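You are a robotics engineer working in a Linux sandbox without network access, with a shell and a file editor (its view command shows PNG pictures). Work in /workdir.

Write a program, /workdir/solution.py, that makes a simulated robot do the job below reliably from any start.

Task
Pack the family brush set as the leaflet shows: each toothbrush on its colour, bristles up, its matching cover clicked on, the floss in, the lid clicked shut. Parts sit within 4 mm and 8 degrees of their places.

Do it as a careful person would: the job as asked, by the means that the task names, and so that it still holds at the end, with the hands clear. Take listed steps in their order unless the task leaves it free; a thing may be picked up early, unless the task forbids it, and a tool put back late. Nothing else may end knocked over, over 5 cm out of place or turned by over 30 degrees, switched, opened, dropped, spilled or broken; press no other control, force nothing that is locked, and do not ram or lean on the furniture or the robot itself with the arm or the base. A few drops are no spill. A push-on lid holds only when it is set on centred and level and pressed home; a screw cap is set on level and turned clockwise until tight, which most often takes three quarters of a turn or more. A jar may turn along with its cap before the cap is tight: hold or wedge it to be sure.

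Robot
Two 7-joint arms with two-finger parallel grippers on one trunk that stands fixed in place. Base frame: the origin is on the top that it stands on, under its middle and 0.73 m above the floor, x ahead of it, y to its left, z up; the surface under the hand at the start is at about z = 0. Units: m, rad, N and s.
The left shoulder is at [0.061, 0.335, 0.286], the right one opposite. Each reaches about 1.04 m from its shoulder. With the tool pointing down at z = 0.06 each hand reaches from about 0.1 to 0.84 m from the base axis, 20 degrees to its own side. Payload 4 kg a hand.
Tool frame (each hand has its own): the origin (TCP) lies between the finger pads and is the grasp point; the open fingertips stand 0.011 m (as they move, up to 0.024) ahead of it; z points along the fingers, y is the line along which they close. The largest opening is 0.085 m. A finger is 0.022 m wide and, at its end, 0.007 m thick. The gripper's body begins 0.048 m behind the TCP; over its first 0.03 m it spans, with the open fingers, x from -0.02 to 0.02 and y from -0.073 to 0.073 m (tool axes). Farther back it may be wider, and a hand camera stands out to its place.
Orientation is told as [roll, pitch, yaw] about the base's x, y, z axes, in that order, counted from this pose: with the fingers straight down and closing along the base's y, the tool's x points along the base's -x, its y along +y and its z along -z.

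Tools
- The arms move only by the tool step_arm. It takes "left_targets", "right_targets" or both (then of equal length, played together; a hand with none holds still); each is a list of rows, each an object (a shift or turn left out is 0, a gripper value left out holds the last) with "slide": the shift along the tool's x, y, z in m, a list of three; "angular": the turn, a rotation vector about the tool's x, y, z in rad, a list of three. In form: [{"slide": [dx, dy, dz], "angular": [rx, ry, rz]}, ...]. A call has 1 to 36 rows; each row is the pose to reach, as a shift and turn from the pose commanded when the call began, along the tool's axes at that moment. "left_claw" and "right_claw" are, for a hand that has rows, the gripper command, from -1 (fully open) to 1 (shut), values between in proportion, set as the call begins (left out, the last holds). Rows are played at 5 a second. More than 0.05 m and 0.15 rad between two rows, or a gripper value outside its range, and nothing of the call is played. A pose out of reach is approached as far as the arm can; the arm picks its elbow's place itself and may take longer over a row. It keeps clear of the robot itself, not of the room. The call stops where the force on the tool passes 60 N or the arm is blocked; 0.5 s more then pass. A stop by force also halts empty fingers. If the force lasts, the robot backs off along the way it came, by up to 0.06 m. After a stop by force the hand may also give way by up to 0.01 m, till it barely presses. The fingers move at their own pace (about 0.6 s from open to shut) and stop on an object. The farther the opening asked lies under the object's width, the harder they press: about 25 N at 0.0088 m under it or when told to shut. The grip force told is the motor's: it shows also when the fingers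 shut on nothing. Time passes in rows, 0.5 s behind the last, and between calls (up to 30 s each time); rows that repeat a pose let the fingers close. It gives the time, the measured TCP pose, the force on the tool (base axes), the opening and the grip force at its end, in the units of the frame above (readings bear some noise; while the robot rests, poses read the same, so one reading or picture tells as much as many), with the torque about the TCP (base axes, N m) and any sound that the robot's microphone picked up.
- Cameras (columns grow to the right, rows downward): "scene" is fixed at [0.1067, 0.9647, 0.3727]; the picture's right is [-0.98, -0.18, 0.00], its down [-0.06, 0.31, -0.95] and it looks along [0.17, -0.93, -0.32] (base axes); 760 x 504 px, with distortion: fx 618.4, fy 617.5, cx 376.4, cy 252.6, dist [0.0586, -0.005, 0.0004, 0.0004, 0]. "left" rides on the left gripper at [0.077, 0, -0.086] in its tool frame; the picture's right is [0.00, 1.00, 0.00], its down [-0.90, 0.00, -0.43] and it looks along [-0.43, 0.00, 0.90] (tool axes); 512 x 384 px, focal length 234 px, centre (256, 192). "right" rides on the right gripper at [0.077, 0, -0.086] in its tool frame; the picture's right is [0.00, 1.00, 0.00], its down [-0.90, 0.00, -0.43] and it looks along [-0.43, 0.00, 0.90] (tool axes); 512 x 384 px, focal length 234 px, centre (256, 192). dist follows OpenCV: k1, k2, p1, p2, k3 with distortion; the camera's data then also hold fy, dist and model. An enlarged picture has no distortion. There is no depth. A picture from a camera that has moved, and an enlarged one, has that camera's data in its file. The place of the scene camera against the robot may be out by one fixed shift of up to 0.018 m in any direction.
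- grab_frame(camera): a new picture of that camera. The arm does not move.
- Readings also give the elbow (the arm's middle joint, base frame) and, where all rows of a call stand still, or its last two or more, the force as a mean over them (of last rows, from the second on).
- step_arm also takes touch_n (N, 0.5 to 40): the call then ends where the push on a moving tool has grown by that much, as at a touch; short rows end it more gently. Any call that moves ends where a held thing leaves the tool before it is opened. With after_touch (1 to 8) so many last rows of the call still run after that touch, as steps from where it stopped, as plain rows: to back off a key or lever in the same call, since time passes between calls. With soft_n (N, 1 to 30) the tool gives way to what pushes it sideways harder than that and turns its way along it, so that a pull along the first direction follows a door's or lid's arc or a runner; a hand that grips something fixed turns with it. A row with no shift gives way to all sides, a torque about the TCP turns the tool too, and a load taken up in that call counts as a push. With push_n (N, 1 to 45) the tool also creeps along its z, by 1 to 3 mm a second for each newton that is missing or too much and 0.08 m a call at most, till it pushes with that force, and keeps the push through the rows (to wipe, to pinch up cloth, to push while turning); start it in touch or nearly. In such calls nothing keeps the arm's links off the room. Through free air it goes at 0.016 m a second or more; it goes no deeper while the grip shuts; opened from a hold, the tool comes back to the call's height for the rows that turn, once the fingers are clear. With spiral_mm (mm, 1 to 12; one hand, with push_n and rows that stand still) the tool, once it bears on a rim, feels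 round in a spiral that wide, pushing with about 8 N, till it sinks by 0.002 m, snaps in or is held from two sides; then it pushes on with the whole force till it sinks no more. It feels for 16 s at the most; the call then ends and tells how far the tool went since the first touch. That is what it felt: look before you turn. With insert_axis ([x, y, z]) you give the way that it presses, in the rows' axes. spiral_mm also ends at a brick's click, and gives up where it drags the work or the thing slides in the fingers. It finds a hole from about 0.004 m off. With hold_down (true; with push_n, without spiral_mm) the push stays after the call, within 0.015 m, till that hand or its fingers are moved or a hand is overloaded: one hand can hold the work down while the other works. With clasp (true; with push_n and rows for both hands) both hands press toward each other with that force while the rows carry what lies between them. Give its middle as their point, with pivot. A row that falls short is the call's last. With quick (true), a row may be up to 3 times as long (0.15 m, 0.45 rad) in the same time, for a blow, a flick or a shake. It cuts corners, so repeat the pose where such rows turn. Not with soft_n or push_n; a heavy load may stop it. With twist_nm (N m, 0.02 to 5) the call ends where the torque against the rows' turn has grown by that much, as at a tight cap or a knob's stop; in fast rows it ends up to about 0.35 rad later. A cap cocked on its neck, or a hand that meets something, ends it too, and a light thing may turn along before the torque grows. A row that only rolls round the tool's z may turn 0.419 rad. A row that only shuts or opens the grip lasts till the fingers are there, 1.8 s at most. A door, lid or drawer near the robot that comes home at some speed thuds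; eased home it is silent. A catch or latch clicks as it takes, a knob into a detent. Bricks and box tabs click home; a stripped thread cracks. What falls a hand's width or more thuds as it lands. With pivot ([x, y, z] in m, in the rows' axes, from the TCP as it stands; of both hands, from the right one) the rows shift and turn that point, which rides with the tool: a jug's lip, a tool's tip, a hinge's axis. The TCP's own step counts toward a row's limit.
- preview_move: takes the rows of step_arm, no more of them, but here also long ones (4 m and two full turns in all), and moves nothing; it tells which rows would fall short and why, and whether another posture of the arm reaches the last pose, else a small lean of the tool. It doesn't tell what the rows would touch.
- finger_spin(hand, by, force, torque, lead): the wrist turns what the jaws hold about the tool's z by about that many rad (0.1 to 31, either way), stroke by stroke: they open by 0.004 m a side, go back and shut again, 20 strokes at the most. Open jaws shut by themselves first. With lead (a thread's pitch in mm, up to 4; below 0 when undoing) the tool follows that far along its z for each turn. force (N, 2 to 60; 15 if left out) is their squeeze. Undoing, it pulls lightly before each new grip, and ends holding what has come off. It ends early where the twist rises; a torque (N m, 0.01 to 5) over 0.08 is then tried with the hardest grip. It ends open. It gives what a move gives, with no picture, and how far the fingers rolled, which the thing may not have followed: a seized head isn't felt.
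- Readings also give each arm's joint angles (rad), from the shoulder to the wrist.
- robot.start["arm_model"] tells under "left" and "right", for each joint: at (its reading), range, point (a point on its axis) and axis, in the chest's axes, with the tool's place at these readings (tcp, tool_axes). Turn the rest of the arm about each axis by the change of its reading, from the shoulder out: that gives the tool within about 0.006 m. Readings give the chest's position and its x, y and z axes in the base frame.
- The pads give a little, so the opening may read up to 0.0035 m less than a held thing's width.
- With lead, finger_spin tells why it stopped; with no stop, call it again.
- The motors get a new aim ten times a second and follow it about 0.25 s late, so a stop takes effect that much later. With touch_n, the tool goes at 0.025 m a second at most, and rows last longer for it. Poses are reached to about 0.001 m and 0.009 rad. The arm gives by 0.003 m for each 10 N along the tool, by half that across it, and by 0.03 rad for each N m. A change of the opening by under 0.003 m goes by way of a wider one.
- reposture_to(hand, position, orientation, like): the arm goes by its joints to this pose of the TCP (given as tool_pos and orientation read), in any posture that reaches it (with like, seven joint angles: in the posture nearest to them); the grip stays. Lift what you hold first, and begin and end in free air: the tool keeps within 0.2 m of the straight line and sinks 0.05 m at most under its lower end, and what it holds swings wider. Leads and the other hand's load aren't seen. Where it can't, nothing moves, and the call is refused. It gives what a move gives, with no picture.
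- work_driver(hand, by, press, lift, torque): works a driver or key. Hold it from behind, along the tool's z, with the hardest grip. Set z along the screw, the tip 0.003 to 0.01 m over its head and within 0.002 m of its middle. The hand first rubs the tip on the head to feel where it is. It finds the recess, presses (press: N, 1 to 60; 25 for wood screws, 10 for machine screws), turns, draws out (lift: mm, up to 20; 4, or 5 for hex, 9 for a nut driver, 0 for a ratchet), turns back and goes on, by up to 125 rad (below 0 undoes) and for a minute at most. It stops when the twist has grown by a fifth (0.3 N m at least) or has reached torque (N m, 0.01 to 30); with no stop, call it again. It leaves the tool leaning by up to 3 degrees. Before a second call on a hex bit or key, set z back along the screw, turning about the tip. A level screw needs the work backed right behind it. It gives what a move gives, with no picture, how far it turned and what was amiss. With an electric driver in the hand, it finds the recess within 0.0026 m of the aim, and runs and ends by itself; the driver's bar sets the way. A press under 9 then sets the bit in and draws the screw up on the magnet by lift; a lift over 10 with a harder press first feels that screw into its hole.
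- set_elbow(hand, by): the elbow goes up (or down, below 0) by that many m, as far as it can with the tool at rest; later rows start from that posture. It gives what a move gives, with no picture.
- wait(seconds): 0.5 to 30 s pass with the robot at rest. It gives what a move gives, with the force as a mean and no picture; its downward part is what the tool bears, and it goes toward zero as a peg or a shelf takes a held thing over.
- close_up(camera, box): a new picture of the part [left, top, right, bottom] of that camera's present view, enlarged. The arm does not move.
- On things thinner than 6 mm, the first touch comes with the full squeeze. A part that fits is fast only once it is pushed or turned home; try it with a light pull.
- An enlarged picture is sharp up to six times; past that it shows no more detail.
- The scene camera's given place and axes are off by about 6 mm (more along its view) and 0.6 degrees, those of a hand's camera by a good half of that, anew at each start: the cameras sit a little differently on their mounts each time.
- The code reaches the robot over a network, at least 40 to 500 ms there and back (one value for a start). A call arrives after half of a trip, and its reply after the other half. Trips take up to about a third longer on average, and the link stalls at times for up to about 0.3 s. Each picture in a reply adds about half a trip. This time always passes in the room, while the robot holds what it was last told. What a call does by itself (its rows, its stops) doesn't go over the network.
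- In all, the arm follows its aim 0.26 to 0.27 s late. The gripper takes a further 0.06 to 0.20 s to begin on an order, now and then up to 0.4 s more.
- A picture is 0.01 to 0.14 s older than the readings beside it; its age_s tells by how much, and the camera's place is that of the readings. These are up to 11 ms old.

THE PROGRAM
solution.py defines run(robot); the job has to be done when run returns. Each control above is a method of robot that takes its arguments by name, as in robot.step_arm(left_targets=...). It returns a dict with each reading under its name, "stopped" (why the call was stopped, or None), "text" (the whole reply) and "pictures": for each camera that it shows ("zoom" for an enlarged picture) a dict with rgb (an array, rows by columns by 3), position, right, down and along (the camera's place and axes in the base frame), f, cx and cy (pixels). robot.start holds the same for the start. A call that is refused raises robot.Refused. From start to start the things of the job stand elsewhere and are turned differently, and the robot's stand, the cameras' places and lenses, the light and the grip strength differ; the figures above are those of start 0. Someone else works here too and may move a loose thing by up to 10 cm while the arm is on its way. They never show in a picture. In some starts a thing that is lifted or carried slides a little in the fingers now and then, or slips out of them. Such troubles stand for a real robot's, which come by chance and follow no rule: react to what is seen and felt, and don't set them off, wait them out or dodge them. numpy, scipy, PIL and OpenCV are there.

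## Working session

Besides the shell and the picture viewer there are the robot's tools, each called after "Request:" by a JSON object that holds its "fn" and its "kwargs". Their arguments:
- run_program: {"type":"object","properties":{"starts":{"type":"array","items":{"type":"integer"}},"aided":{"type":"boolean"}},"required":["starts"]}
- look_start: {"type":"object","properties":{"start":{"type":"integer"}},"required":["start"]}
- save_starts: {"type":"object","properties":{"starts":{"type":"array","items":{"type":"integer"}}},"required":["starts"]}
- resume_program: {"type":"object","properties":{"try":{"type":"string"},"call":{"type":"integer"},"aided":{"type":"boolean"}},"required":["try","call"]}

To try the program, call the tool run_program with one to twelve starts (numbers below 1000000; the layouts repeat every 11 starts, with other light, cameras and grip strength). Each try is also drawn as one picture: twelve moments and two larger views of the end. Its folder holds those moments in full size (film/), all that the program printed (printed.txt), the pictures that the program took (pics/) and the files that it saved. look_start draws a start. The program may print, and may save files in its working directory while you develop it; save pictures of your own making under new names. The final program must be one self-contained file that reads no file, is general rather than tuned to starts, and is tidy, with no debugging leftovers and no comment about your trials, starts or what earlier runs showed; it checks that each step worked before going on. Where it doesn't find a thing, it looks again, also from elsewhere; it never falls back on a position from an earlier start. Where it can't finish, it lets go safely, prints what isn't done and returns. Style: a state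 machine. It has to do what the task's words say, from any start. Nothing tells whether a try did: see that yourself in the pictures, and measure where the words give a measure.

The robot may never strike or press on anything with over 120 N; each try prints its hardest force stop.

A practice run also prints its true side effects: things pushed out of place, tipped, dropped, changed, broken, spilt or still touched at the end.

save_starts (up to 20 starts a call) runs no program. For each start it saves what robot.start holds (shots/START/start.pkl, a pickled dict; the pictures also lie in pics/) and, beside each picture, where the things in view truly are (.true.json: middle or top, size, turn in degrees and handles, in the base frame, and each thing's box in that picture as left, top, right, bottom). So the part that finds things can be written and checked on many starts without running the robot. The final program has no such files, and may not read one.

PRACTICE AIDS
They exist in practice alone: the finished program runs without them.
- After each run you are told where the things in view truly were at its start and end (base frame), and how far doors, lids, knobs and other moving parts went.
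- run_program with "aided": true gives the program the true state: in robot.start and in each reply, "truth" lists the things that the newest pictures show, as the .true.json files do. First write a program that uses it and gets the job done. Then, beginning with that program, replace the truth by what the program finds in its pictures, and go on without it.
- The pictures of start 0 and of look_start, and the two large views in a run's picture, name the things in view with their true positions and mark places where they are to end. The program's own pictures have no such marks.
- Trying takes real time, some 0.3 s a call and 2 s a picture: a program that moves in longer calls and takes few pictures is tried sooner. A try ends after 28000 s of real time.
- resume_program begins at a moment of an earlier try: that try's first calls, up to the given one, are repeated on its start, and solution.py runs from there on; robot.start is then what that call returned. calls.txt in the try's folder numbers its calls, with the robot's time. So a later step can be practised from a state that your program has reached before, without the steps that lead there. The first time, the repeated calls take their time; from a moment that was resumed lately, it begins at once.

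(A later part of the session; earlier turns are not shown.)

```bash
cd /workdir; ls; wc -l src/*.py dev/*.py; cat build; cat src/40_job.py
```

```text
__pycache__
build
dev
pics
py
runs
shots
solution.py
src
start0
  125 src/10_geometry.py
  100 src/15_models.py
  337 src/20_vision.py
  271 src/30_motion.py
  145 src/35_parts.py
  215 src/38_cell.py
  109 src/39_plan.py
  314 src/40_job.py
   50 dev/base.py
    8 dev/ed.py
   19 dev/exp.py
   16 dev/exp2.py
   31 dev/geo.py
  107 dev/hooks.py
   40 dev/kin.py
   50 dev/lib.py
    8 dev/mont.py
   22 dev/only.py
 1967 total
#!/bin/sh
cd /workdir; if [ "$1" = final ]; then cat src/* > solution.py; else cat src/* dev/hooks.py > solution.py; fi; python -m pyflakes solution.py 2>/dev/null; python -m py_compile solution.py
# ------------------------------------------------------------------------------------------------------ the job

MOST_SURVEYS, MOST_ATTEMPTS, MOST_SETBACKS, MOST_PREVIEWS = 6, 8, 40, 60
WIDTH_TOLERANCE = 0.0025
TOUCH = 4.0


class State(enum.Enum):
    SURVEY = "find the case and the leaflet"
    CALIBRATE = "calibrate the hands' cameras on the case"
    CHOOSE = "choose what to do next"
    SEARCH = "find a part and measure how it lies"
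    PICK = "take it"
    SET_ASIDE = "set it down, to take it anew"
    SEAT = "put it in its place and press it home"
    PRESS = "press it home where it lies"
    VERIFY = "check the case and all that is in it"
    RECOVER = "let go and get clear after a setback"
    FINISH = "park the arms and report"
    DONE = "done"


class Job:
    """The state machine: each state is a method that checks its own result and returns the next state."""

    def __init__(self, robot):
        self.cell = Cell(robot)
        self.overview, self.sweeps, self.surveys, self.setbacks = [], itertools.count(), 0, 0
        self.part = self.plan = self.source = None
        self.held = None        # the part's pose in the tool's frame, while it is in the hand
        self.calibrated, self.verified = set(), True

    def run(self):
        state = State.SURVEY
        while state is not State.DONE:
            try:
                state = getattr(self, state.name.lower())()
            except Setback as setback:
                print(f"Could not {state.value}{f' ({self.part.name})' if self.part else ''}: {setback}")
                self.setbacks += 1
                state = State.RECOVER if self.setbacks < MOST_SETBACKS else State.FINISH

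    def survey(self):
        cell = self.cell
        self.surveys += 1
        if self.surveys > MOST_SURVEYS:
            return State.FINISH
        self.overview = cell.sweep(next(self.sweeps))
        score, case, colours = max(map(find_case, self.overview), key=lambda found: found[0])
        if score < 0.35:
            raise Setback("the case is not in sight")
        for arm in cell.arms:
            arm.case = case
        if all(part.pose is None for part in cell.parts):
            cell.case_shape, cell.parts = case_shape(colours), packing_list(colours)
        cell.leaflet, self.calibrated = find_leaflet(self.overview, case), set()
        return State.CALIBRATE

    def calibrate(self):
        cell = self.cell
        for arm in sorted(cell.arms, key=lambda arm: arm is not cell.arm):
            cell.calibrate(arm)
            self.calibrated.add(arm)
        cell.leaflet = find_leaflet(self.overview, cell.arm.case)
        return State.CHOOSE

    def choose(self):
        """Every part is located before any is moved, so that the hands can keep clear of them all."""
        cell = self.cell
        if len(self.calibrated) < len(cell.arms):
            return State.SURVEY
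        lid_first = cell.is_covered or self.part is cell.lid and cell.lid.pose is None
        if not self.verified and not lid_first:
            return State.VERIFY
        unpacked = [part for part in ([cell.lid] if lid_first else cell.parts) if not part.packed]
        if not unpacked or unpacked[0].attempts >= MOST_ATTEMPTS:
            return State.FINISH
        unseen = [part for part in unpacked if part.pose is None and (part is unpacked[0] or not part.missing)]
        self.part = self.part if self.part in unseen else (unseen + unpacked)[0]
        if unseen:
            return State.SEARCH
        return State.PRESS if cell.needs_only_a_push(self.part) else State.PICK

    def wide_looks(self, part):
        """Ever wider looks for the part: the pictures at hand, a view from over where it was, new sweeps of the table."""
        if part.hint is None:
            yield self.overview
        else:
            yield list(self.cell.views(part.hint[:3, 3] * (1, 1, 0), 0.3, PART_VIEWS[1:]))
        for _ in SWEEPS:
            self.overview = self.cell.sweep(next(self.sweeps))
            yield self.overview

    def search(self):
        cell, part, tried = self.cell, self.part, []
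        pose = None if part.hint is None else cell.examine(part, part.hint[:3, 3], [part.hint])
        looks = self.wide_looks(part)
        while pose is None and (pictures := next(looks, None)) is not None:
            untried = (spot for spot in cell.candidates(part, pictures)
                       if all(np.linalg.norm(spot - other) > 0.02 for other in tried))
            for spot in itertools.islice(untried, 4):
                tried.append(spot)
                if (pose := cell.examine(part, spot)) is not None:
                    break
        part.missing = pose is None
        if part.missing:
            part.attempts += 3
            raise Setback("it is nowhere to be seen")
        cell.note(part, pose)
        return State.CHOOSE

    def make_plan(self, plans):
        """The first of the plans that the arm's own preview agrees with."""
        refused = []
        for plan in plans:
            poses = [pose @ plan.grip.tool for pose in (self.part.pose, plan.target)]
            if not any(arm is plan.arm and all(np.less(gap(first, second), (0.03, 0.05)).all() for first, second in zip(known, poses))
                       for arm, known in refused):
                start, end = poses
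                stations = [start @ shift(z=-HOVER), start, raised(start, 0.03), raised(end, 0.03), end]
                if not self.cell.can_reach(plan.arm, *stations[:3]):
                    refused.append((plan.arm, poses[:1]))
                elif not self.cell.can_reach(plan.arm, *stations):
                    refused.append((plan.arm, poses))
                else:
                    return plan
            if len(refused) >= MOST_PREVIEWS:
                break
        self.part.lose(self.part.pose)
        raise Setback("no grip reaches it")

    def pick(self):
        cell, part = self.cell, self.part
        part.attempts += 1
        may_seat = self.verified and part is next(other for other in cell.parts if not other.packed)
        plan = self.plan = self.make_plan(Planner(cell, part).plans(may_seat))
        arm, pose = plan.arm, part.pose
        cell.travel(arm, pose @ plan.grip.tool @ shift(z=-HOVER), plan.opening)
        part.lose(pose)
        picture = arm.picture(cell.scenery(), apply(pose, part.outline * 1.3))
        seen = fit([picture], part.shape, pose, SLIDING, axes=shift(*pose[:3, 3]))
        if seen.share < 0.6 or gap(seen.pose, pose)[0] > 0.005:
            raise Setback("it is no longer where it was")
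        tool = seen.pose @ plan.grip.tool
        for back in (0.028, 0.02):
            arm.move(tool @ shift(z=-back))
        if arm.feel(tool, 2 * TOUCH, 0.003):
            raise Setback("the fingers met something")
        arm.set_fingers(0.0)
        if abs(arm.opening - plan.grip.width) > WIDTH_TOLERANCE:
            raise Setback(f"the fingers closed to {arm.opening / MM:.1f} mm")
        error = inverse(arm.pose) @ tool
        self.held = placed(turn(rotation_vector(error) * Y), error[:3, 3] * (1, 0, 1)) @ inverse(plan.grip.tool)
        self.source, part.pressed = seen.pose, False
        arm.move(raised(arm.pose, 0.016), stride=0.005)
        return State.SEAT if plan.seats else State.SET_ASIDE

    def carry(self, pose):
        """Brings the held part to the pose, and checks that it is still in the hand."""
        arm = self.plan.arm
        self.cell.travel(arm, pose @ inverse(self.held), load=apply(self.held, self.part.kind.points))
        if abs(arm.opening - self.plan.grip.width) > WIDTH_TOLERANCE:
            raise Setback("it has slipped")

    def let_go(self):
        """Opens the fingers a little and draws them back."""
        arm = self.cell.arm
        if self.held is not None:
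            self.part.lose(arm.pose @ self.held)
            self.held = None
        arm.set_fingers(min(arm.opening + RELEASE, WIDE_OPEN))
        if arm.pose[2, 3] < 0.12:
            arm.move(arm.pose @ shift(z=-0.025), stride=0.006)

    def set_aside(self):
        arm, target = self.plan.arm, self.plan.target
        if target is self.source:
            self.source = None
        self.carry(raised(target, 0.02))
        if arm.feel(target @ inverse(self.held), TOUCH, 0.002):
            arm.ease()
        self.let_go()
        return State.CHOOSE

    def look_in_hand(self):
        """Measures how the part sits in the fingers."""
        arm, part = self.plan.arm, self.part
        picture = arm.picture(self.cell.scenery(), apply(arm.pose @ self.held, part.outline * 1.3))
        pads, expected = picture.tool @ shift(z=self.held[2, 3]), picture.tool @ self.held
        seen = fit([picture], part.shape, expected, HELD, NARROW_SEARCH, pads)
        slid = max((fit([picture], part.shape, pads @ turn(pitch * Y) @ inverse(pads) @ expected, SLID, axes=pads)
                    for pitch in (0, -0.15, 0.15)), key=lambda each: each.merit)
        if slid.share > seen.share + 0.06 or gap(seen.pose, expected)[0] > 0.0015:
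            seen = slid
        if seen.share < 0.6:
            raise Setback("it cannot be made out in the hand")
        self.held = inverse(picture.tool) @ seen.pose

    def look_at_brush(self):
        """Measures where the brush lies that the held cover goes on."""
        arm, brush = self.plan.arm, self.part.brush
        pose = self.cell.seat(self.part, arm) @ inverse(COVER_ON_BRUSH)
        in_hand = [piece.at(arm.pose @ self.held) for piece in self.part.shape]
        picture = arm.picture(self.cell.scenery(brush) + in_hand, apply(pose, corners((-100, -20), (-20, 20), (0,))))
        seen = fit([picture], brush.shape, pose, SLIDING * (1, 1, 1, 1, 1, 0.01), NARROW_SEARCH)
        if seen.share < 0.6:
            self.verified = False
            raise Setback("its brush is not where it was")
        brush.pose = seen.pose

    def seat(self):
        cell, part, arm, kind = self.cell, self.part, self.plan.arm, self.part.kind
        back = -0.025 * (self.plan.target @ self.plan.grip.tool)[:3, 0] * (1, 1, 0) * (kind is COVER)
        self.carry(shift(*back + 0.03 * Z) @ self.plan.target)
        if kind is COVER:
            self.look_at_brush()
        self.look_in_hand()
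        seat = min(part.ways_round(cell.seat(part, arm)), key=lambda pose: gap(pose, self.plan.target)[1])
        goal = seat @ inverse(self.held)
        if not cell.relief().fits(goal, self.plan.grip.width - 0.002, spare=0):
            raise Setback("it has slid too far in the fingers")
        arm.move(raised(goal, 0.028), raised(goal, kind.entry + 0.008), stride=0.01)
        for height in (0.005, 0.002):
            arm.move(raised(goal, kind.entry + height))
        self.source = None
        self.push_home(goal)
        if part.clicked and part.brush:
            # The brush lies loosely in its lane and now goes with the cover, so both can be centred.
            arm.steer((arm.case @ part.seat)[:3, 3] - arm.pose[:3, :3] @ self.held[:3, 3])
            part.brush.pose = arm.case @ part.brush.seat
        self.let_go()
        return State.CHOOSE

    def push_home(self, tool):
        """Lowers the tool to about this pose, presses with the force that the part needs, and listens for its click."""
        arm, part, link = self.plan.arm, self.part, self.cell.link
        clicks, self.verified = link.clicks, False
        try:
            arm.feel(raised(tool, 0.0005), TOUCH, 0.0015)
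            arm.press(part.kind.force, tool[2, 3] - 0.004, clicks)
            arm.ease()
        finally:
            part.clicked |= part.kind.clicks and link.clicks > clicks

    def press(self):
        cell, part = self.cell, self.part
        part.attempts += 1
        part.pose, part.pressed = cell.seat(part, cell.arm), True
        plan = self.plan = self.make_plan(Planner(cell, part).presses())
        tool = cell.seat(part, plan.arm) @ plan.grip.tool
        cell.travel(plan.arm, raised(tool, HOVER), plan.opening)
        for height in (0.02, 0.014):
            plan.arm.move(raised(tool, height))
        part.lose(part.pose)
        self.push_home(tool)
        plan.arm.move(raised(tool, 0.025))
        return State.CHOOSE

    def verify(self):
        """Checks the case and the parts in it from three sides; any part in doubt is then looked at closely."""
        cell, case, newest = self.cell, self.cell.arm.case, self.part
        if just_placed := newest.pose is None and gap(newest.hint, cell.seat(newest, cell.arm))[0] < 0.01:
            newest.pose = newest.hint
        cell.join_covers()
        subject = apply(case, corners((-92, 92), (-106, 106), (FLOOR, 35)))
        pictures = list(cell.views(subject.mean(0), 0.24, CASE_VIEWS, subject))
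        seen = fit(pictures, cell.case_shape, cell.arm.case, SLIDING)
        if seen.share < 0.6 or gap(seen.pose, cell.arm.case)[0] > 0.0015:
            self.calibrated.discard(cell.arm)
            raise Setback("the case is not where it was")
        for part in cell.parts[::-1]:
            if part.packed or part is newest and just_placed:
                for picture in pictures:
                    picture.allow_for(cell.scenery(part))
                seen = best_fit(pictures, part.shape, [part.pose])
                cell.note(part, seen.pose)
                if seen.share < GOOD_FIT or not (part.packed or part.brush):
                    part.lose(seen.pose)
        self.verified = True
        return State.CHOOSE

    def recover(self):
        """A part that is still in the hand goes back to where it came from, or else is lowered where it is."""
        arm = self.cell.arm
        if self.held is not None:
            self.verified = self.verified and not self.plan.seats
            if arm.opening > 0.004 and self.source is not None:
                self.plan, self.held = replace(self.plan, target=self.source), inverse(self.plan.grip.tool)
                return State.SET_ASIDE
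            if arm.opening > 0.004:
                with contextlib.suppress(Setback):
                    arm.feel(raised(arm.pose, 0.02 - arm.pose[2, 3]), TOUCH, 0.002)
                    arm.ease()
        if arm is not None:
            with contextlib.suppress(Setback):
                self.let_go()
        return State.CHOOSE

    def finish(self):
        if self.held is not None:
            self.source = None
            self.recover()
        for arm in sorted(self.cell.arms, key=lambda arm: arm is not self.cell.arm):
            try:
                self.cell.park(arm)
            except Setback as setback:
                print(f"Could not park the {arm.name} arm: {setback}")
        missing = [part.name for part in self.cell.parts if not part.packed] if self.cell.parts else ["the whole set"]
        print(f"Not packed: {', '.join(missing)}." if missing else "The set is packed and the lid has clicked shut.")
        return State.DONE


def run(robot):
    Job(robot).run()
```

```bash
cd /workdir; cat src/10_geometry.py src/15_models.py src/30_motion.py
```

```text
"""Packs the family brush set: brushes, head covers, floss, lid.

Lengths are in metres and angles in radians; poses are 4 x 4 matrices. The case's frame has its origin on the
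table under the case's middle, x across the lanes (away from the floss pocket) and y from the heads to the tails.
A part's frame has its origin in the part's middle, x along it and z out of its top.
"""
import contextlib
import enum
import functools
import itertools
from dataclasses import dataclass, replace

import cv2
import numpy as np
from scipy.optimize import linear_sum_assignment
from scipy.spatial.transform import Rotation

MM = 1e-3
X, Y, Z = np.eye(3)


class Setback(Exception):
    """A step did not work; the job goes on by looking again."""


# ---------------------------------------------------------------------------------------------------- geometry

def shift(x=0.0, y=0.0, z=0.0):
    pose = np.eye(4)
    pose[:3, 3] = x, y, z
    return pose


def turn(vector):
    pose = np.eye(4)
    pose[:3, :3] = cv2.Rodrigues(np.asarray(vector, float))[0]
    return pose


def placed(pose, position):
    pose = pose.copy()
    pose[:3, 3] = position
    return pose


def nudged(pose, step):
    """The pose shifted by step[:3] and turned by step[3:], both along its own axes."""
    return pose @ placed(turn(step[3:]), step[:3])


def raised(pose, height):
    return shift(z=height) @ pose


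def inverse(pose):
    result = np.eye(4)
    result[:3, :3] = pose[:3, :3].T
    result[:3, 3] = -pose[:3, :3].T @ pose[:3, 3]
    return result


def apply(pose, points):
    return np.asarray(points) @ pose[:3, :3].T + pose[:3, 3]


def rotation_vector(pose):
    return Rotation.from_matrix(pose[:3, :3]).as_rotvec()


def gap(first, second):
    """Distance and angle between two poses."""
    between = inverse(first) @ second
    return np.linalg.norm(between[:3, 3]), np.arccos(np.clip((np.trace(between) - 2) / 2, -1, 1))


def unit(vector):
    return vector / np.maximum(np.linalg.norm(vector, axis=-1, keepdims=True), 1e-12)


def wrap(angle):
    return (angle + np.pi) % (2 * np.pi) - np.pi


def swing(source, target):
    """The rotation vector of the shortest turn from one direction to another."""
    axis = np.cross(source, target)
    return unit(axis) * np.arctan2(np.linalg.norm(axis), source @ target)


def heading(pose):
    return np.arctan2(pose[1, 0], pose[0, 0])


def tilt(pose):
    return np.arccos(np.clip(pose[2, 2], -1, 1))


def levelled(pose):
    return placed(turn(heading(pose) * Z), pose[:3, 3])


def corners(x, y, z):
    """The corners of a box given by three ranges in millimetres."""
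    return np.array(list(itertools.product(x, y, z)), float) * MM


def lattice(x, y, z, spacing):
    axes = [np.linspace(low, high, 1 + int(np.ceil((high - low) / spacing))) for low, high in (x, y, z)]
    return np.stack(np.meshgrid(*axes), -1).reshape(-1, 3)


DOWN = np.diag([-1.0, 1.0, -1.0, 1.0])
HALF_TURN = turn(np.pi * Z)


def tool_pose(position, yaw, pitch=0.0):
    """A tool that points down; a positive pitch lifts its camera."""
    return placed(turn(yaw * Z) @ turn(pitch * Y) @ DOWN, position)


def lean_and_yaw(tool):
    lean = swing(-Z, tool[:3, 2])
    return lean, heading(turn(-lean) @ tool @ DOWN)


# ------------------------------------------------------------------------------------------- the set, as convex pieces

COLOURS = ("orange", "green", "pink", "blue")
LANES = (-27.3, 2.7, 32.7, 62.7)
FLOOR, BOARD_TOP = 13.5, 10.2
LEAFLET_SLOPE, LEAFLET_HEIGHT = 2.2, 0.28
PRINTED_UNDER, SOLID, PRINTED_ON_TOP = -1, 0, 1


@dataclass(frozen=True, eq=False)
class Piece:
    """A convex piece; the cameras look for its outline if it has a tint."""
    points: np.ndarray
    tint: str = None
    layer: int = SOLID

    def at(self, pose):
        return Piece(apply(pose, self.points), self.tint, self.layer)


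def around(middle, size):
    return middle - size / 2, middle + size / 2


def oval(x, y, z):
    angles = np.linspace(0, 2 * np.pi, 12, endpoint=False)
    return np.c_[np.mean(x) + np.ptp(x) / 2 * np.cos(angles), np.mean(y) + np.ptp(y) / 2 * np.sin(angles),
                 np.full(len(angles), z)] * MM


def rounded(x, y, z, radius):
    """A box with rounded edges."""
    core = corners(*((low + radius, high - radius) for low, high in (x, y, z)))
    fan = unit(np.array(list(itertools.product((0, 1), repeat=3))[1:], float))
    return (core[:, None] + radius * MM * np.sign(core - core.mean(0))[:, None] * fan).reshape(-1, 3)


def case_shape(colours):
    pieces = [Piece(corners(x, y, (FLOOR, 28))) for x, y in (((-89, -84), (-106, 106)), ((84, 89), (-106, 106)),
                                                             ((-89, 89), (-106, -101)), ((-89, 89), (101, 106)))]
    for lane, colour in zip(LANES, colours):
        pieces += [Piece(corners(around(lane, 22), y, (FLOOR,)), colour, PRINTED_UNDER)
                   for y in ((-94.2, -54), (-8.2, 49.9))]
        pieces += [Piece(corners(around(lane, 8), (-84, -65), (FLOOR, 20))),
                   Piece(corners(around(lane, 8), (92, 96), (FLOOR, 28)))]
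        for y in ((-28, -20), (62, 70)):
            pieces += [Piece(corners(around(lane + side, 3), y, (FLOOR, 31.5))) for side in (-8, 8)]
            pieces.append(Piece(corners(around(lane, 19), y, (FLOOR, 20))))
    return pieces


CASE_FLOOR = [Piece(corners((-89, 89), (-106, 106), (FLOOR - 0.2,)), "maroon"),
              *(Piece(corners(around(lane, 22), (-54, 96), (FLOOR - 0.1,)), "white") for lane in LANES),
              Piece(corners((-78, -45), (-27, 27), (FLOOR, 18)), "white")]
BOARD = corners((-105, 175), (-400, 400), (0, BOARD_TOP))
FIXTURES = [BOARD, corners((-89, 89), (-106, 106), (BOARD_TOP, FLOOR)), corners((-78, -45), (-27, 27), (FLOOR, 19.5)),
            *(corners(around(x, 18), around(y, 18), (BOARD_TOP, 19)) for x in (-88, 88) for y in (-105, 105)),
            *(corners((-79, 109), around(y, 10), (BOARD_TOP, 23)) for y in (226, 316))]

# Along the handle: place, width, underside, top.
HANDLE = ((-63, 5.2, -4.3, 1.0), (-52, 5.4, -4.2, 1.3), (-35, 9.7, -4.8, 2.4), (-22, 12.2, -5.2, 2.5),
          (-10, 12.3, -5.4, 2.3), (22, 10.6, -5.4, 2.3), (55, 12.1, -5.5, 2.6), (75, 9.7, -4.8, 1.6), (90.7, 7.3, -4.5, 0.9))
HEAD_MIDDLE = -76.6


def handle_shape(colour):
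    rings = [oval((low, high), around(0, width), place)[:, ::-1] for place, width, low, high in HANDLE]
    thumb_pad = np.r_[corners((-0.3, 29.3), around(0, 3.4), (2.1,)), corners((8, 21), around(0, 5.6), (2.1,))]
    return [*(Piece(np.r_[first, second], colour) for first, second in zip(rings, rings[1:])),
            Piece(thumb_pad, "white", PRINTED_ON_TOP)]


def brush_shape(colour):
    pieces = handle_shape(colour)
    pieces.append(Piece(rounded(around(HEAD_MIDDLE, 27.2), around(0, 10.8), (-4.6, -0.5), 1.5), "white"))
    for number in range(-2, 3):
        tuft = corners(around(HEAD_MIDDLE + 4.52 * number, 3.5), around(0, 8.4), (-0.5, 4.5))
        pieces.append(Piece(tuft, "white" if number % 2 else colour))
    return pieces


def cover_shape(colour):
    length = around(0, 36)
    return [Piece(rounded(length, around(0, 19), (3.75, 6.75), 1.4), colour),
            Piece(corners(length, around(0, 19), (-1.2, 3.75)), colour),
            *(Piece(corners(length, around(side, 2.4), (-6.75, 0)), colour) for side in (-8.3, 8.3)),
            *(Piece(oval(around(x, 2), around(0, 2), 6.75), "ink", PRINTED_ON_TOP) for x in (-8, 0, 8))]


def floss_shape():
    letters = (corners(around(-15, 2.6), (-6.6, 5.4), (9,)), corners(around(-8.8, 2.6), (-6.6, 6.4), (9,)),
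               oval(around(-1.5, 8.4), (-6.6, 2.5), 9))
    return [Piece(rounded(around(0, 48), around(0, 28), around(0, 18), 3.7), "white"),
            *(Piece(letter, "ink", PRINTED_ON_TOP) for letter in letters)]


def lid_shape():
    """The lid is clear, so the cameras see it by its handle, whose middle is the origin of its frame."""
    return [Piece(rounded(around(0, 69.5), around(0, 15.6), (-9.5, 6.85), 3.7), "maroon")]

# ------------------------------------------------------------------------------------------------ room and arms

WIDE_OPEN = 0.085
CAMERA_ON_TOOL = shift(0.077, 0, -0.086) @ turn(-0.4444 * Y) @ turn(np.pi / 2 * Z)
TOOL_LENGTH, UPPER_ARM, FOREARM = 0.3095, 0.4208, 0.3143
NEAR_REACH, FAR_REACH = 0.257, 0.718
GIVE = np.array([0.15, 0.15, 0.4]) * MM     # of the tool, for each newton


def fingertip(opening):
    """How far the fingertips stand ahead of the tool's origin."""
    return 0.024 - 0.93 * (0.057 - np.sqrt(0.057 ** 2 - (opening / 2 - 0.005) ** 2))


@functools.lru_cache(maxsize=None)
def hand_points(narrow, wide):
    """Points on the fingers and on the rest of a hand whose opening moves between two widths."""
    fingers, body = [], []
    for opening in (narrow, wide):
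        inner, tip = opening / 2, fingertip(opening)
        for back, thickness in ((0, 7.2), (9, 13), (22, 15)):
            height = (tip - back * MM,) * 2
            fingers.append(lattice((-0.0113, 0.0113), (inner, inner + thickness * MM), height, 0.003))
        body.append(lattice((-0.018, 0.018), (inner, inner + 0.026), (tip - 0.04,) * 2, 0.013))
    body.append(lattice((-0.02, 0.02), (0, 0.063 + 0.12 * wide), (-0.078, -0.048), 0.02))
    body.append(lattice((0.066, 0.098), (0, 0.012), (-0.111, -0.081), 0.016))
    body.append(lattice((0.04, 0.08), (0, 0.045), (-0.18, -0.145), 0.025))
    around = np.linspace(0, np.pi, 7)
    for back in np.arange(0.085, 0.37, 0.03):
        radius = 0.04 if back < 0.13 else 0.048 if back < 0.25 else 0.065
        body.append(np.c_[radius * np.cos(around), radius * np.sin(around), np.full(len(around), -back)])
    return tuple(np.concatenate(side + [points * (1, -1, 1) for points in side]) for side in (fingers, body))


class Relief:
    """The height of everything on the table, as a map with one cell a millimetre."""
    ORIGIN, SIZE = np.array([-0.2, -0.9]), (1100, 1800)

    def __init__(self, solids, leaflet):
        self.height = np.zeros(self.SIZE, np.float32)
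        for solid in sorted(solids, key=lambda points: points[:, 2].max()):
            cells = np.round((solid[:, 1::-1] - self.ORIGIN[::-1]) / MM).astype(np.int32)
            cv2.fillConvexPoly(self.height, cv2.convexHull(cells), float(solid[:, 2].max()))
        self.height = np.maximum(self.height, leaflet)
        self.padded = cv2.dilate(self.height, np.ones((13, 13), np.uint8)) + 0.004

    def cells(self, points):
        cells = np.clip(np.round((points[..., :2] - self.ORIGIN) / MM).astype(int), 0, np.subtract(self.SIZE, 1))
        return cells[..., 0], cells[..., 1]

    def clearance(self, points, padded=False):
        return float((points[:, 2] - (self.padded if padded else self.height)[self.cells(points)]).min())

    def fits(self, tool, narrow, wide=None, spare=0.001):
        fingers, body = hand_points(round(narrow, 3), round(wide or narrow, 3))
        return self.clearance(apply(tool, fingers)) >= spare and self.clearance(apply(tool, body), True) >= 0

    def passes(self, tool, opening, load=None):
        """Whether the hand, with the points of its load, has room to travel through this pose."""
        points = np.concatenate(hand_points(round(opening, 3), round(opening, 3)) + (() if load is None else (load,)))
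        return self.clearance(apply(tool, points), True) >= 0.002


class Arm:
    """One arm. Every move is reckoned from the measured pose and checked on arrival."""

    def __init__(self, link, name):
        self.link, self.name = link, name
        start, model = link.reply, link.reply["arm_model"][name]
        self.shoulder = np.array(model["point"][1]) @ np.array(start["chest axes"]) + start["chest position"]
        self.sense = np.sign(model["axis"][0][2])
        shot = start["pictures"][name]
        self.focal, self.frame = shot["f"], np.array(shot["rgb"].shape[1::-1], float)
        self.mount, self.bias, self.gains, self.case = np.eye(4), np.eye(4), np.ones(3), None

    def reading(self, name):
        return self.link.reply[f"{self.name}_{name}"]

    @property
    def told_pose(self):
        angles = Rotation.from_euler("xyz", self.reading("orientation"))
        return placed(turn(angles.as_rotvec()) @ DOWN, self.reading("tool_pos"))

    @property
    def pose(self):
        return self.told_pose @ self.bias

    @property
    def opening(self):
        return self.reading("grip_width")

    @property
    def force(self):
        return np.array(self.reading("wrist_force"))

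    @property
    def askew(self):
        """Whether the elbow has wandered far from its upright plane."""
        return abs(self.reading("joint angles")[2]) > 0.7

    def wrist(self, tool):
        return tool[:3, 3] - TOOL_LENGTH * tool[:3, 2] - self.shoulder

    def bearing(self, tool):
        wrist = self.wrist(tool)
        return np.arctan2(wrist[1], wrist[0])

    def twist(self, tool):
        """The last joint's angle for this pose, counted from the middle of its range."""
        return wrap(lean_and_yaw(tool)[1] - self.bearing(tool) - np.pi)

    def posture(self, tool):
        """Rough joint angles for this pose, with the elbow up."""
        wrist, bearing = self.wrist(tool), self.bearing(tool)
        elbow = np.arccos(np.clip((wrist @ wrist - UPPER_ARM ** 2 - FOREARM ** 2) / (2 * UPPER_ARM * FOREARM), -1, 1))
        shoulder = (np.arctan2(np.hypot(*wrist[:2]), wrist[2])
                    - np.arctan2(FOREARM * np.sin(elbow), UPPER_ARM + FOREARM * np.cos(elbow)))
        slope = shoulder + elbow
        forearm = np.array([np.sin(slope) * np.cos(bearing), np.sin(slope) * np.sin(bearing), np.cos(slope)])
        bend = np.arccos(np.clip(forearm @ tool[:3, 2], -1, 1))
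        return [self.sense * bearing, shoulder, 0.0, elbow, 0.0, bend, self.sense * self.twist(tool)]

    def strain(self, tool):
        """Zero for an easy pose, more near the arm's limits, infinite beyond them."""
        reach = np.linalg.norm(self.wrist(tool))
        if not NEAR_REACH <= reach <= FAR_REACH:
            return np.inf
        joints = self.posture(tool)
        margins = np.array([(reach - NEAR_REACH) / 0.04, (FAR_REACH - reach) / 0.03,
                            (1.95 - joints[5]) / 0.2, (2.9 - abs(joints[6])) / 0.4])
        return np.inf if margins.min() < 0 else float(np.maximum(1 - margins, 0).sum())

    def way(self, stations, stride=0.04, swivel=0.13):
        """Rows from the present pose through the stations, turning the way that the wrist allows."""
        here, rows = self.pose, []
        joint = self.sense * self.reading("joint angles")[6]
        twist = joint + wrap(self.twist(here) - joint)
        for station in stations:
            if np.allclose(station, here) and station is not stations[-1]:
                continue
            (lean, yaw), (next_lean, next_yaw) = lean_and_yaw(here), lean_and_yaw(station)
            spin = self.twist(station) - twist + wrap(self.bearing(station) - self.bearing(here))
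            if gap(here, station)[1] < 0.1:
                spin = wrap(next_yaw - yaw)
            distance = np.linalg.norm(station[:3, 3] - here[:3, 3])
            count = int(np.ceil(max(distance / stride, np.hypot(spin, np.linalg.norm(next_lean - lean)) / swivel, 1)))
            for share in np.arange(1, count + 1) / count:
                row = placed(turn(lean + share * (next_lean - lean)) @ turn((yaw + share * spin) * Z) @ DOWN,
                             here[:3, 3] + share * (station[:3, 3] - here[:3, 3]))
                wrist = self.wrist(row)
                lack = np.sqrt(max(NEAR_REACH ** 2 - wrist[2] ** 2, 0)) - np.hypot(*wrist[:2])
                if lack > 0 and share < 1 and distance > 0.08:
                    row[:2, 3] += lack * unit(wrist[:2])
                rows.append(row)
            twist += spin - wrap(self.bearing(station) - self.bearing(here))
            here = station
        return rows

    def targets(self, rows):
        """The rows as seen from the present pose, with turns that count on past half a circle."""
        back, angular, targets = inverse(self.pose), np.zeros(3), []
        for row in rows:
            short = rotation_vector(back @ row)
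            angular = min(short, short - 2 * np.pi * unit(short), key=lambda vector: np.linalg.norm(vector - angular))
            targets.append({"slide": (back @ row)[:3, 3].tolist(), "angular": angular.tolist()})
        return {f"{self.name}_targets": targets}

    def reaches(self, rows):
        keep = np.unique(np.linspace(0, len(rows) - 1, min(len(rows), 36)).round().astype(int))
        try:
            return "fall short" not in self.link.ask("preview_move", **self.targets([rows[i] for i in keep]))["text"]
        except Setback:
            return False

    def play(self, rows, opening=None, **options):
        """Plays the rows; returns why they were stopped, or None."""
        if opening is not None:
            options[f"{self.name}_claw"] = float(np.clip(1 - 2 * opening / WIDE_OPEN, -1, 1))
        while rows:
            start = self.pose
            count = min([36] + [number for number, row in enumerate(rows) if gap(start, row)[1] > 2.9])
            part, rows = rows[:count], rows[count:]
            if stopped := self.link.call("step_arm", **self.targets(part), **options)["stopped"]:
                return stopped
            distance, angle = gap(self.pose, part[-1])
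            if distance > 0.008 + 0.02 * gap(start, part[-1])[0] or angle > 0.04:
                raise Setback(f"the {self.name} arm fell short by {distance / MM:.0f} mm and {angle:.2f} rad")
            if rows:
                rows = self.way(rows[:1]) + rows[1:]
        return None

    def follow(self, rows, opening=None):
        if stopped := self.play(rows, opening):
            raise Setback(stopped)

    def move(self, *stations, opening=None, stride=0.02):
        self.follow(self.way(stations, stride), opening)

    def feel(self, tool, force, stride):
        """Moves until the pose is reached or the tool meets something; tells whether it met something."""
        stopped = self.play(self.way([tool], stride, 0.03), touch_n=force)
        if stopped and "left the tool" in stopped:
            raise Setback(stopped)
        return bool(stopped)

    def set_fingers(self, opening):
        self.play([self.pose], opening)

    def nudge(self, step):
        """A small shift of the aim along the base's axes; against something fixed, it only changes the push."""
        if stopped := self.link.call("step_arm", **self.targets([shift(*step) @ self.pose] * 2))["stopped"]:
            raise Setback(stopped)

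    def steer(self, spot):
        """Moves level to a spot close by, against the friction in the joints."""
        for _ in range(2):
            if np.linalg.norm(error := spot[:2] - self.pose[:2, 3]) > 0.4 * MM:
                self.nudge(error)

    def press(self, force, lowest, clicks):
        """Presses straight down in short steps; ends at the force, the height or a click beyond that count."""
        spot = self.pose[:2, 3]
        for _ in range(25):
            push = self.force
            if push[2] >= force or self.pose[2, 3] <= lowest or self.link.clicks > clicks:
                break
            aside = GIVE[:2] * (push[:2] - np.clip(push[:2], -1, 1)) + 0.4 * (spot - self.pose[:2, 3])
            self.nudge((*aside, -1.2 * MM))

    def ease(self):
        """Takes the push off what the tool is pressing on."""
        for _ in range(4):
            if self.force[2] > 1.5:
                self.nudge(GIVE * self.force)

    def picture(self, scenery=(), subject=None):
        """A picture of the whole view, or an enlarged one of the subject's points."""
        if subject is None:
            shot = self.link.call("grab_frame", camera=self.name)["pictures"][self.name]
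        else:
            points = apply(inverse(self.pose @ CAMERA_ON_TOOL @ self.mount), subject)
            pixels = np.clip(self.frame / 2 + self.focal * points[:, :2] / np.maximum(points[:, 2:], 0.01), 0, self.frame)
            size = self.frame * np.clip((np.ptp(pixels, axis=0) / self.frame).max(), 0.2, 1)
            corner = np.clip((pixels.min(0) + pixels.max(0) - size) / 2, 0, self.frame - size)
            shot = self.link.call("close_up", camera=self.name, box=[int(edge) for edge in (*corner, *corner + size)]
                                  )["pictures"]["zoom"]
        picture = Picture(shot, self, scenery)
        # The camera's place tells the tool's pose more exactly than the tool's own readings do.
        self.bias = inverse(self.told_pose) @ picture.tool
        return picture


class Link:
    """The robot, with its newest readings and the number of clicks heard so far."""

    def __init__(self, robot):
        self.robot, self.reply, self.clicks = robot, dict(robot.start), 0

    def ask(self, control, **arguments):
        try:
            reply = getattr(self.robot, control)(**arguments)
        except self.robot.Refused as refusal:
            raise Setback(f"{control} was refused: {refusal}") from None
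        self.clicks += any(sound in str(reply.get("heard")) for sound in ("snap", "click"))
        return reply

    def call(self, control, **arguments):
        self.reply.update(self.ask(control, **arguments))
        return self.reply
```

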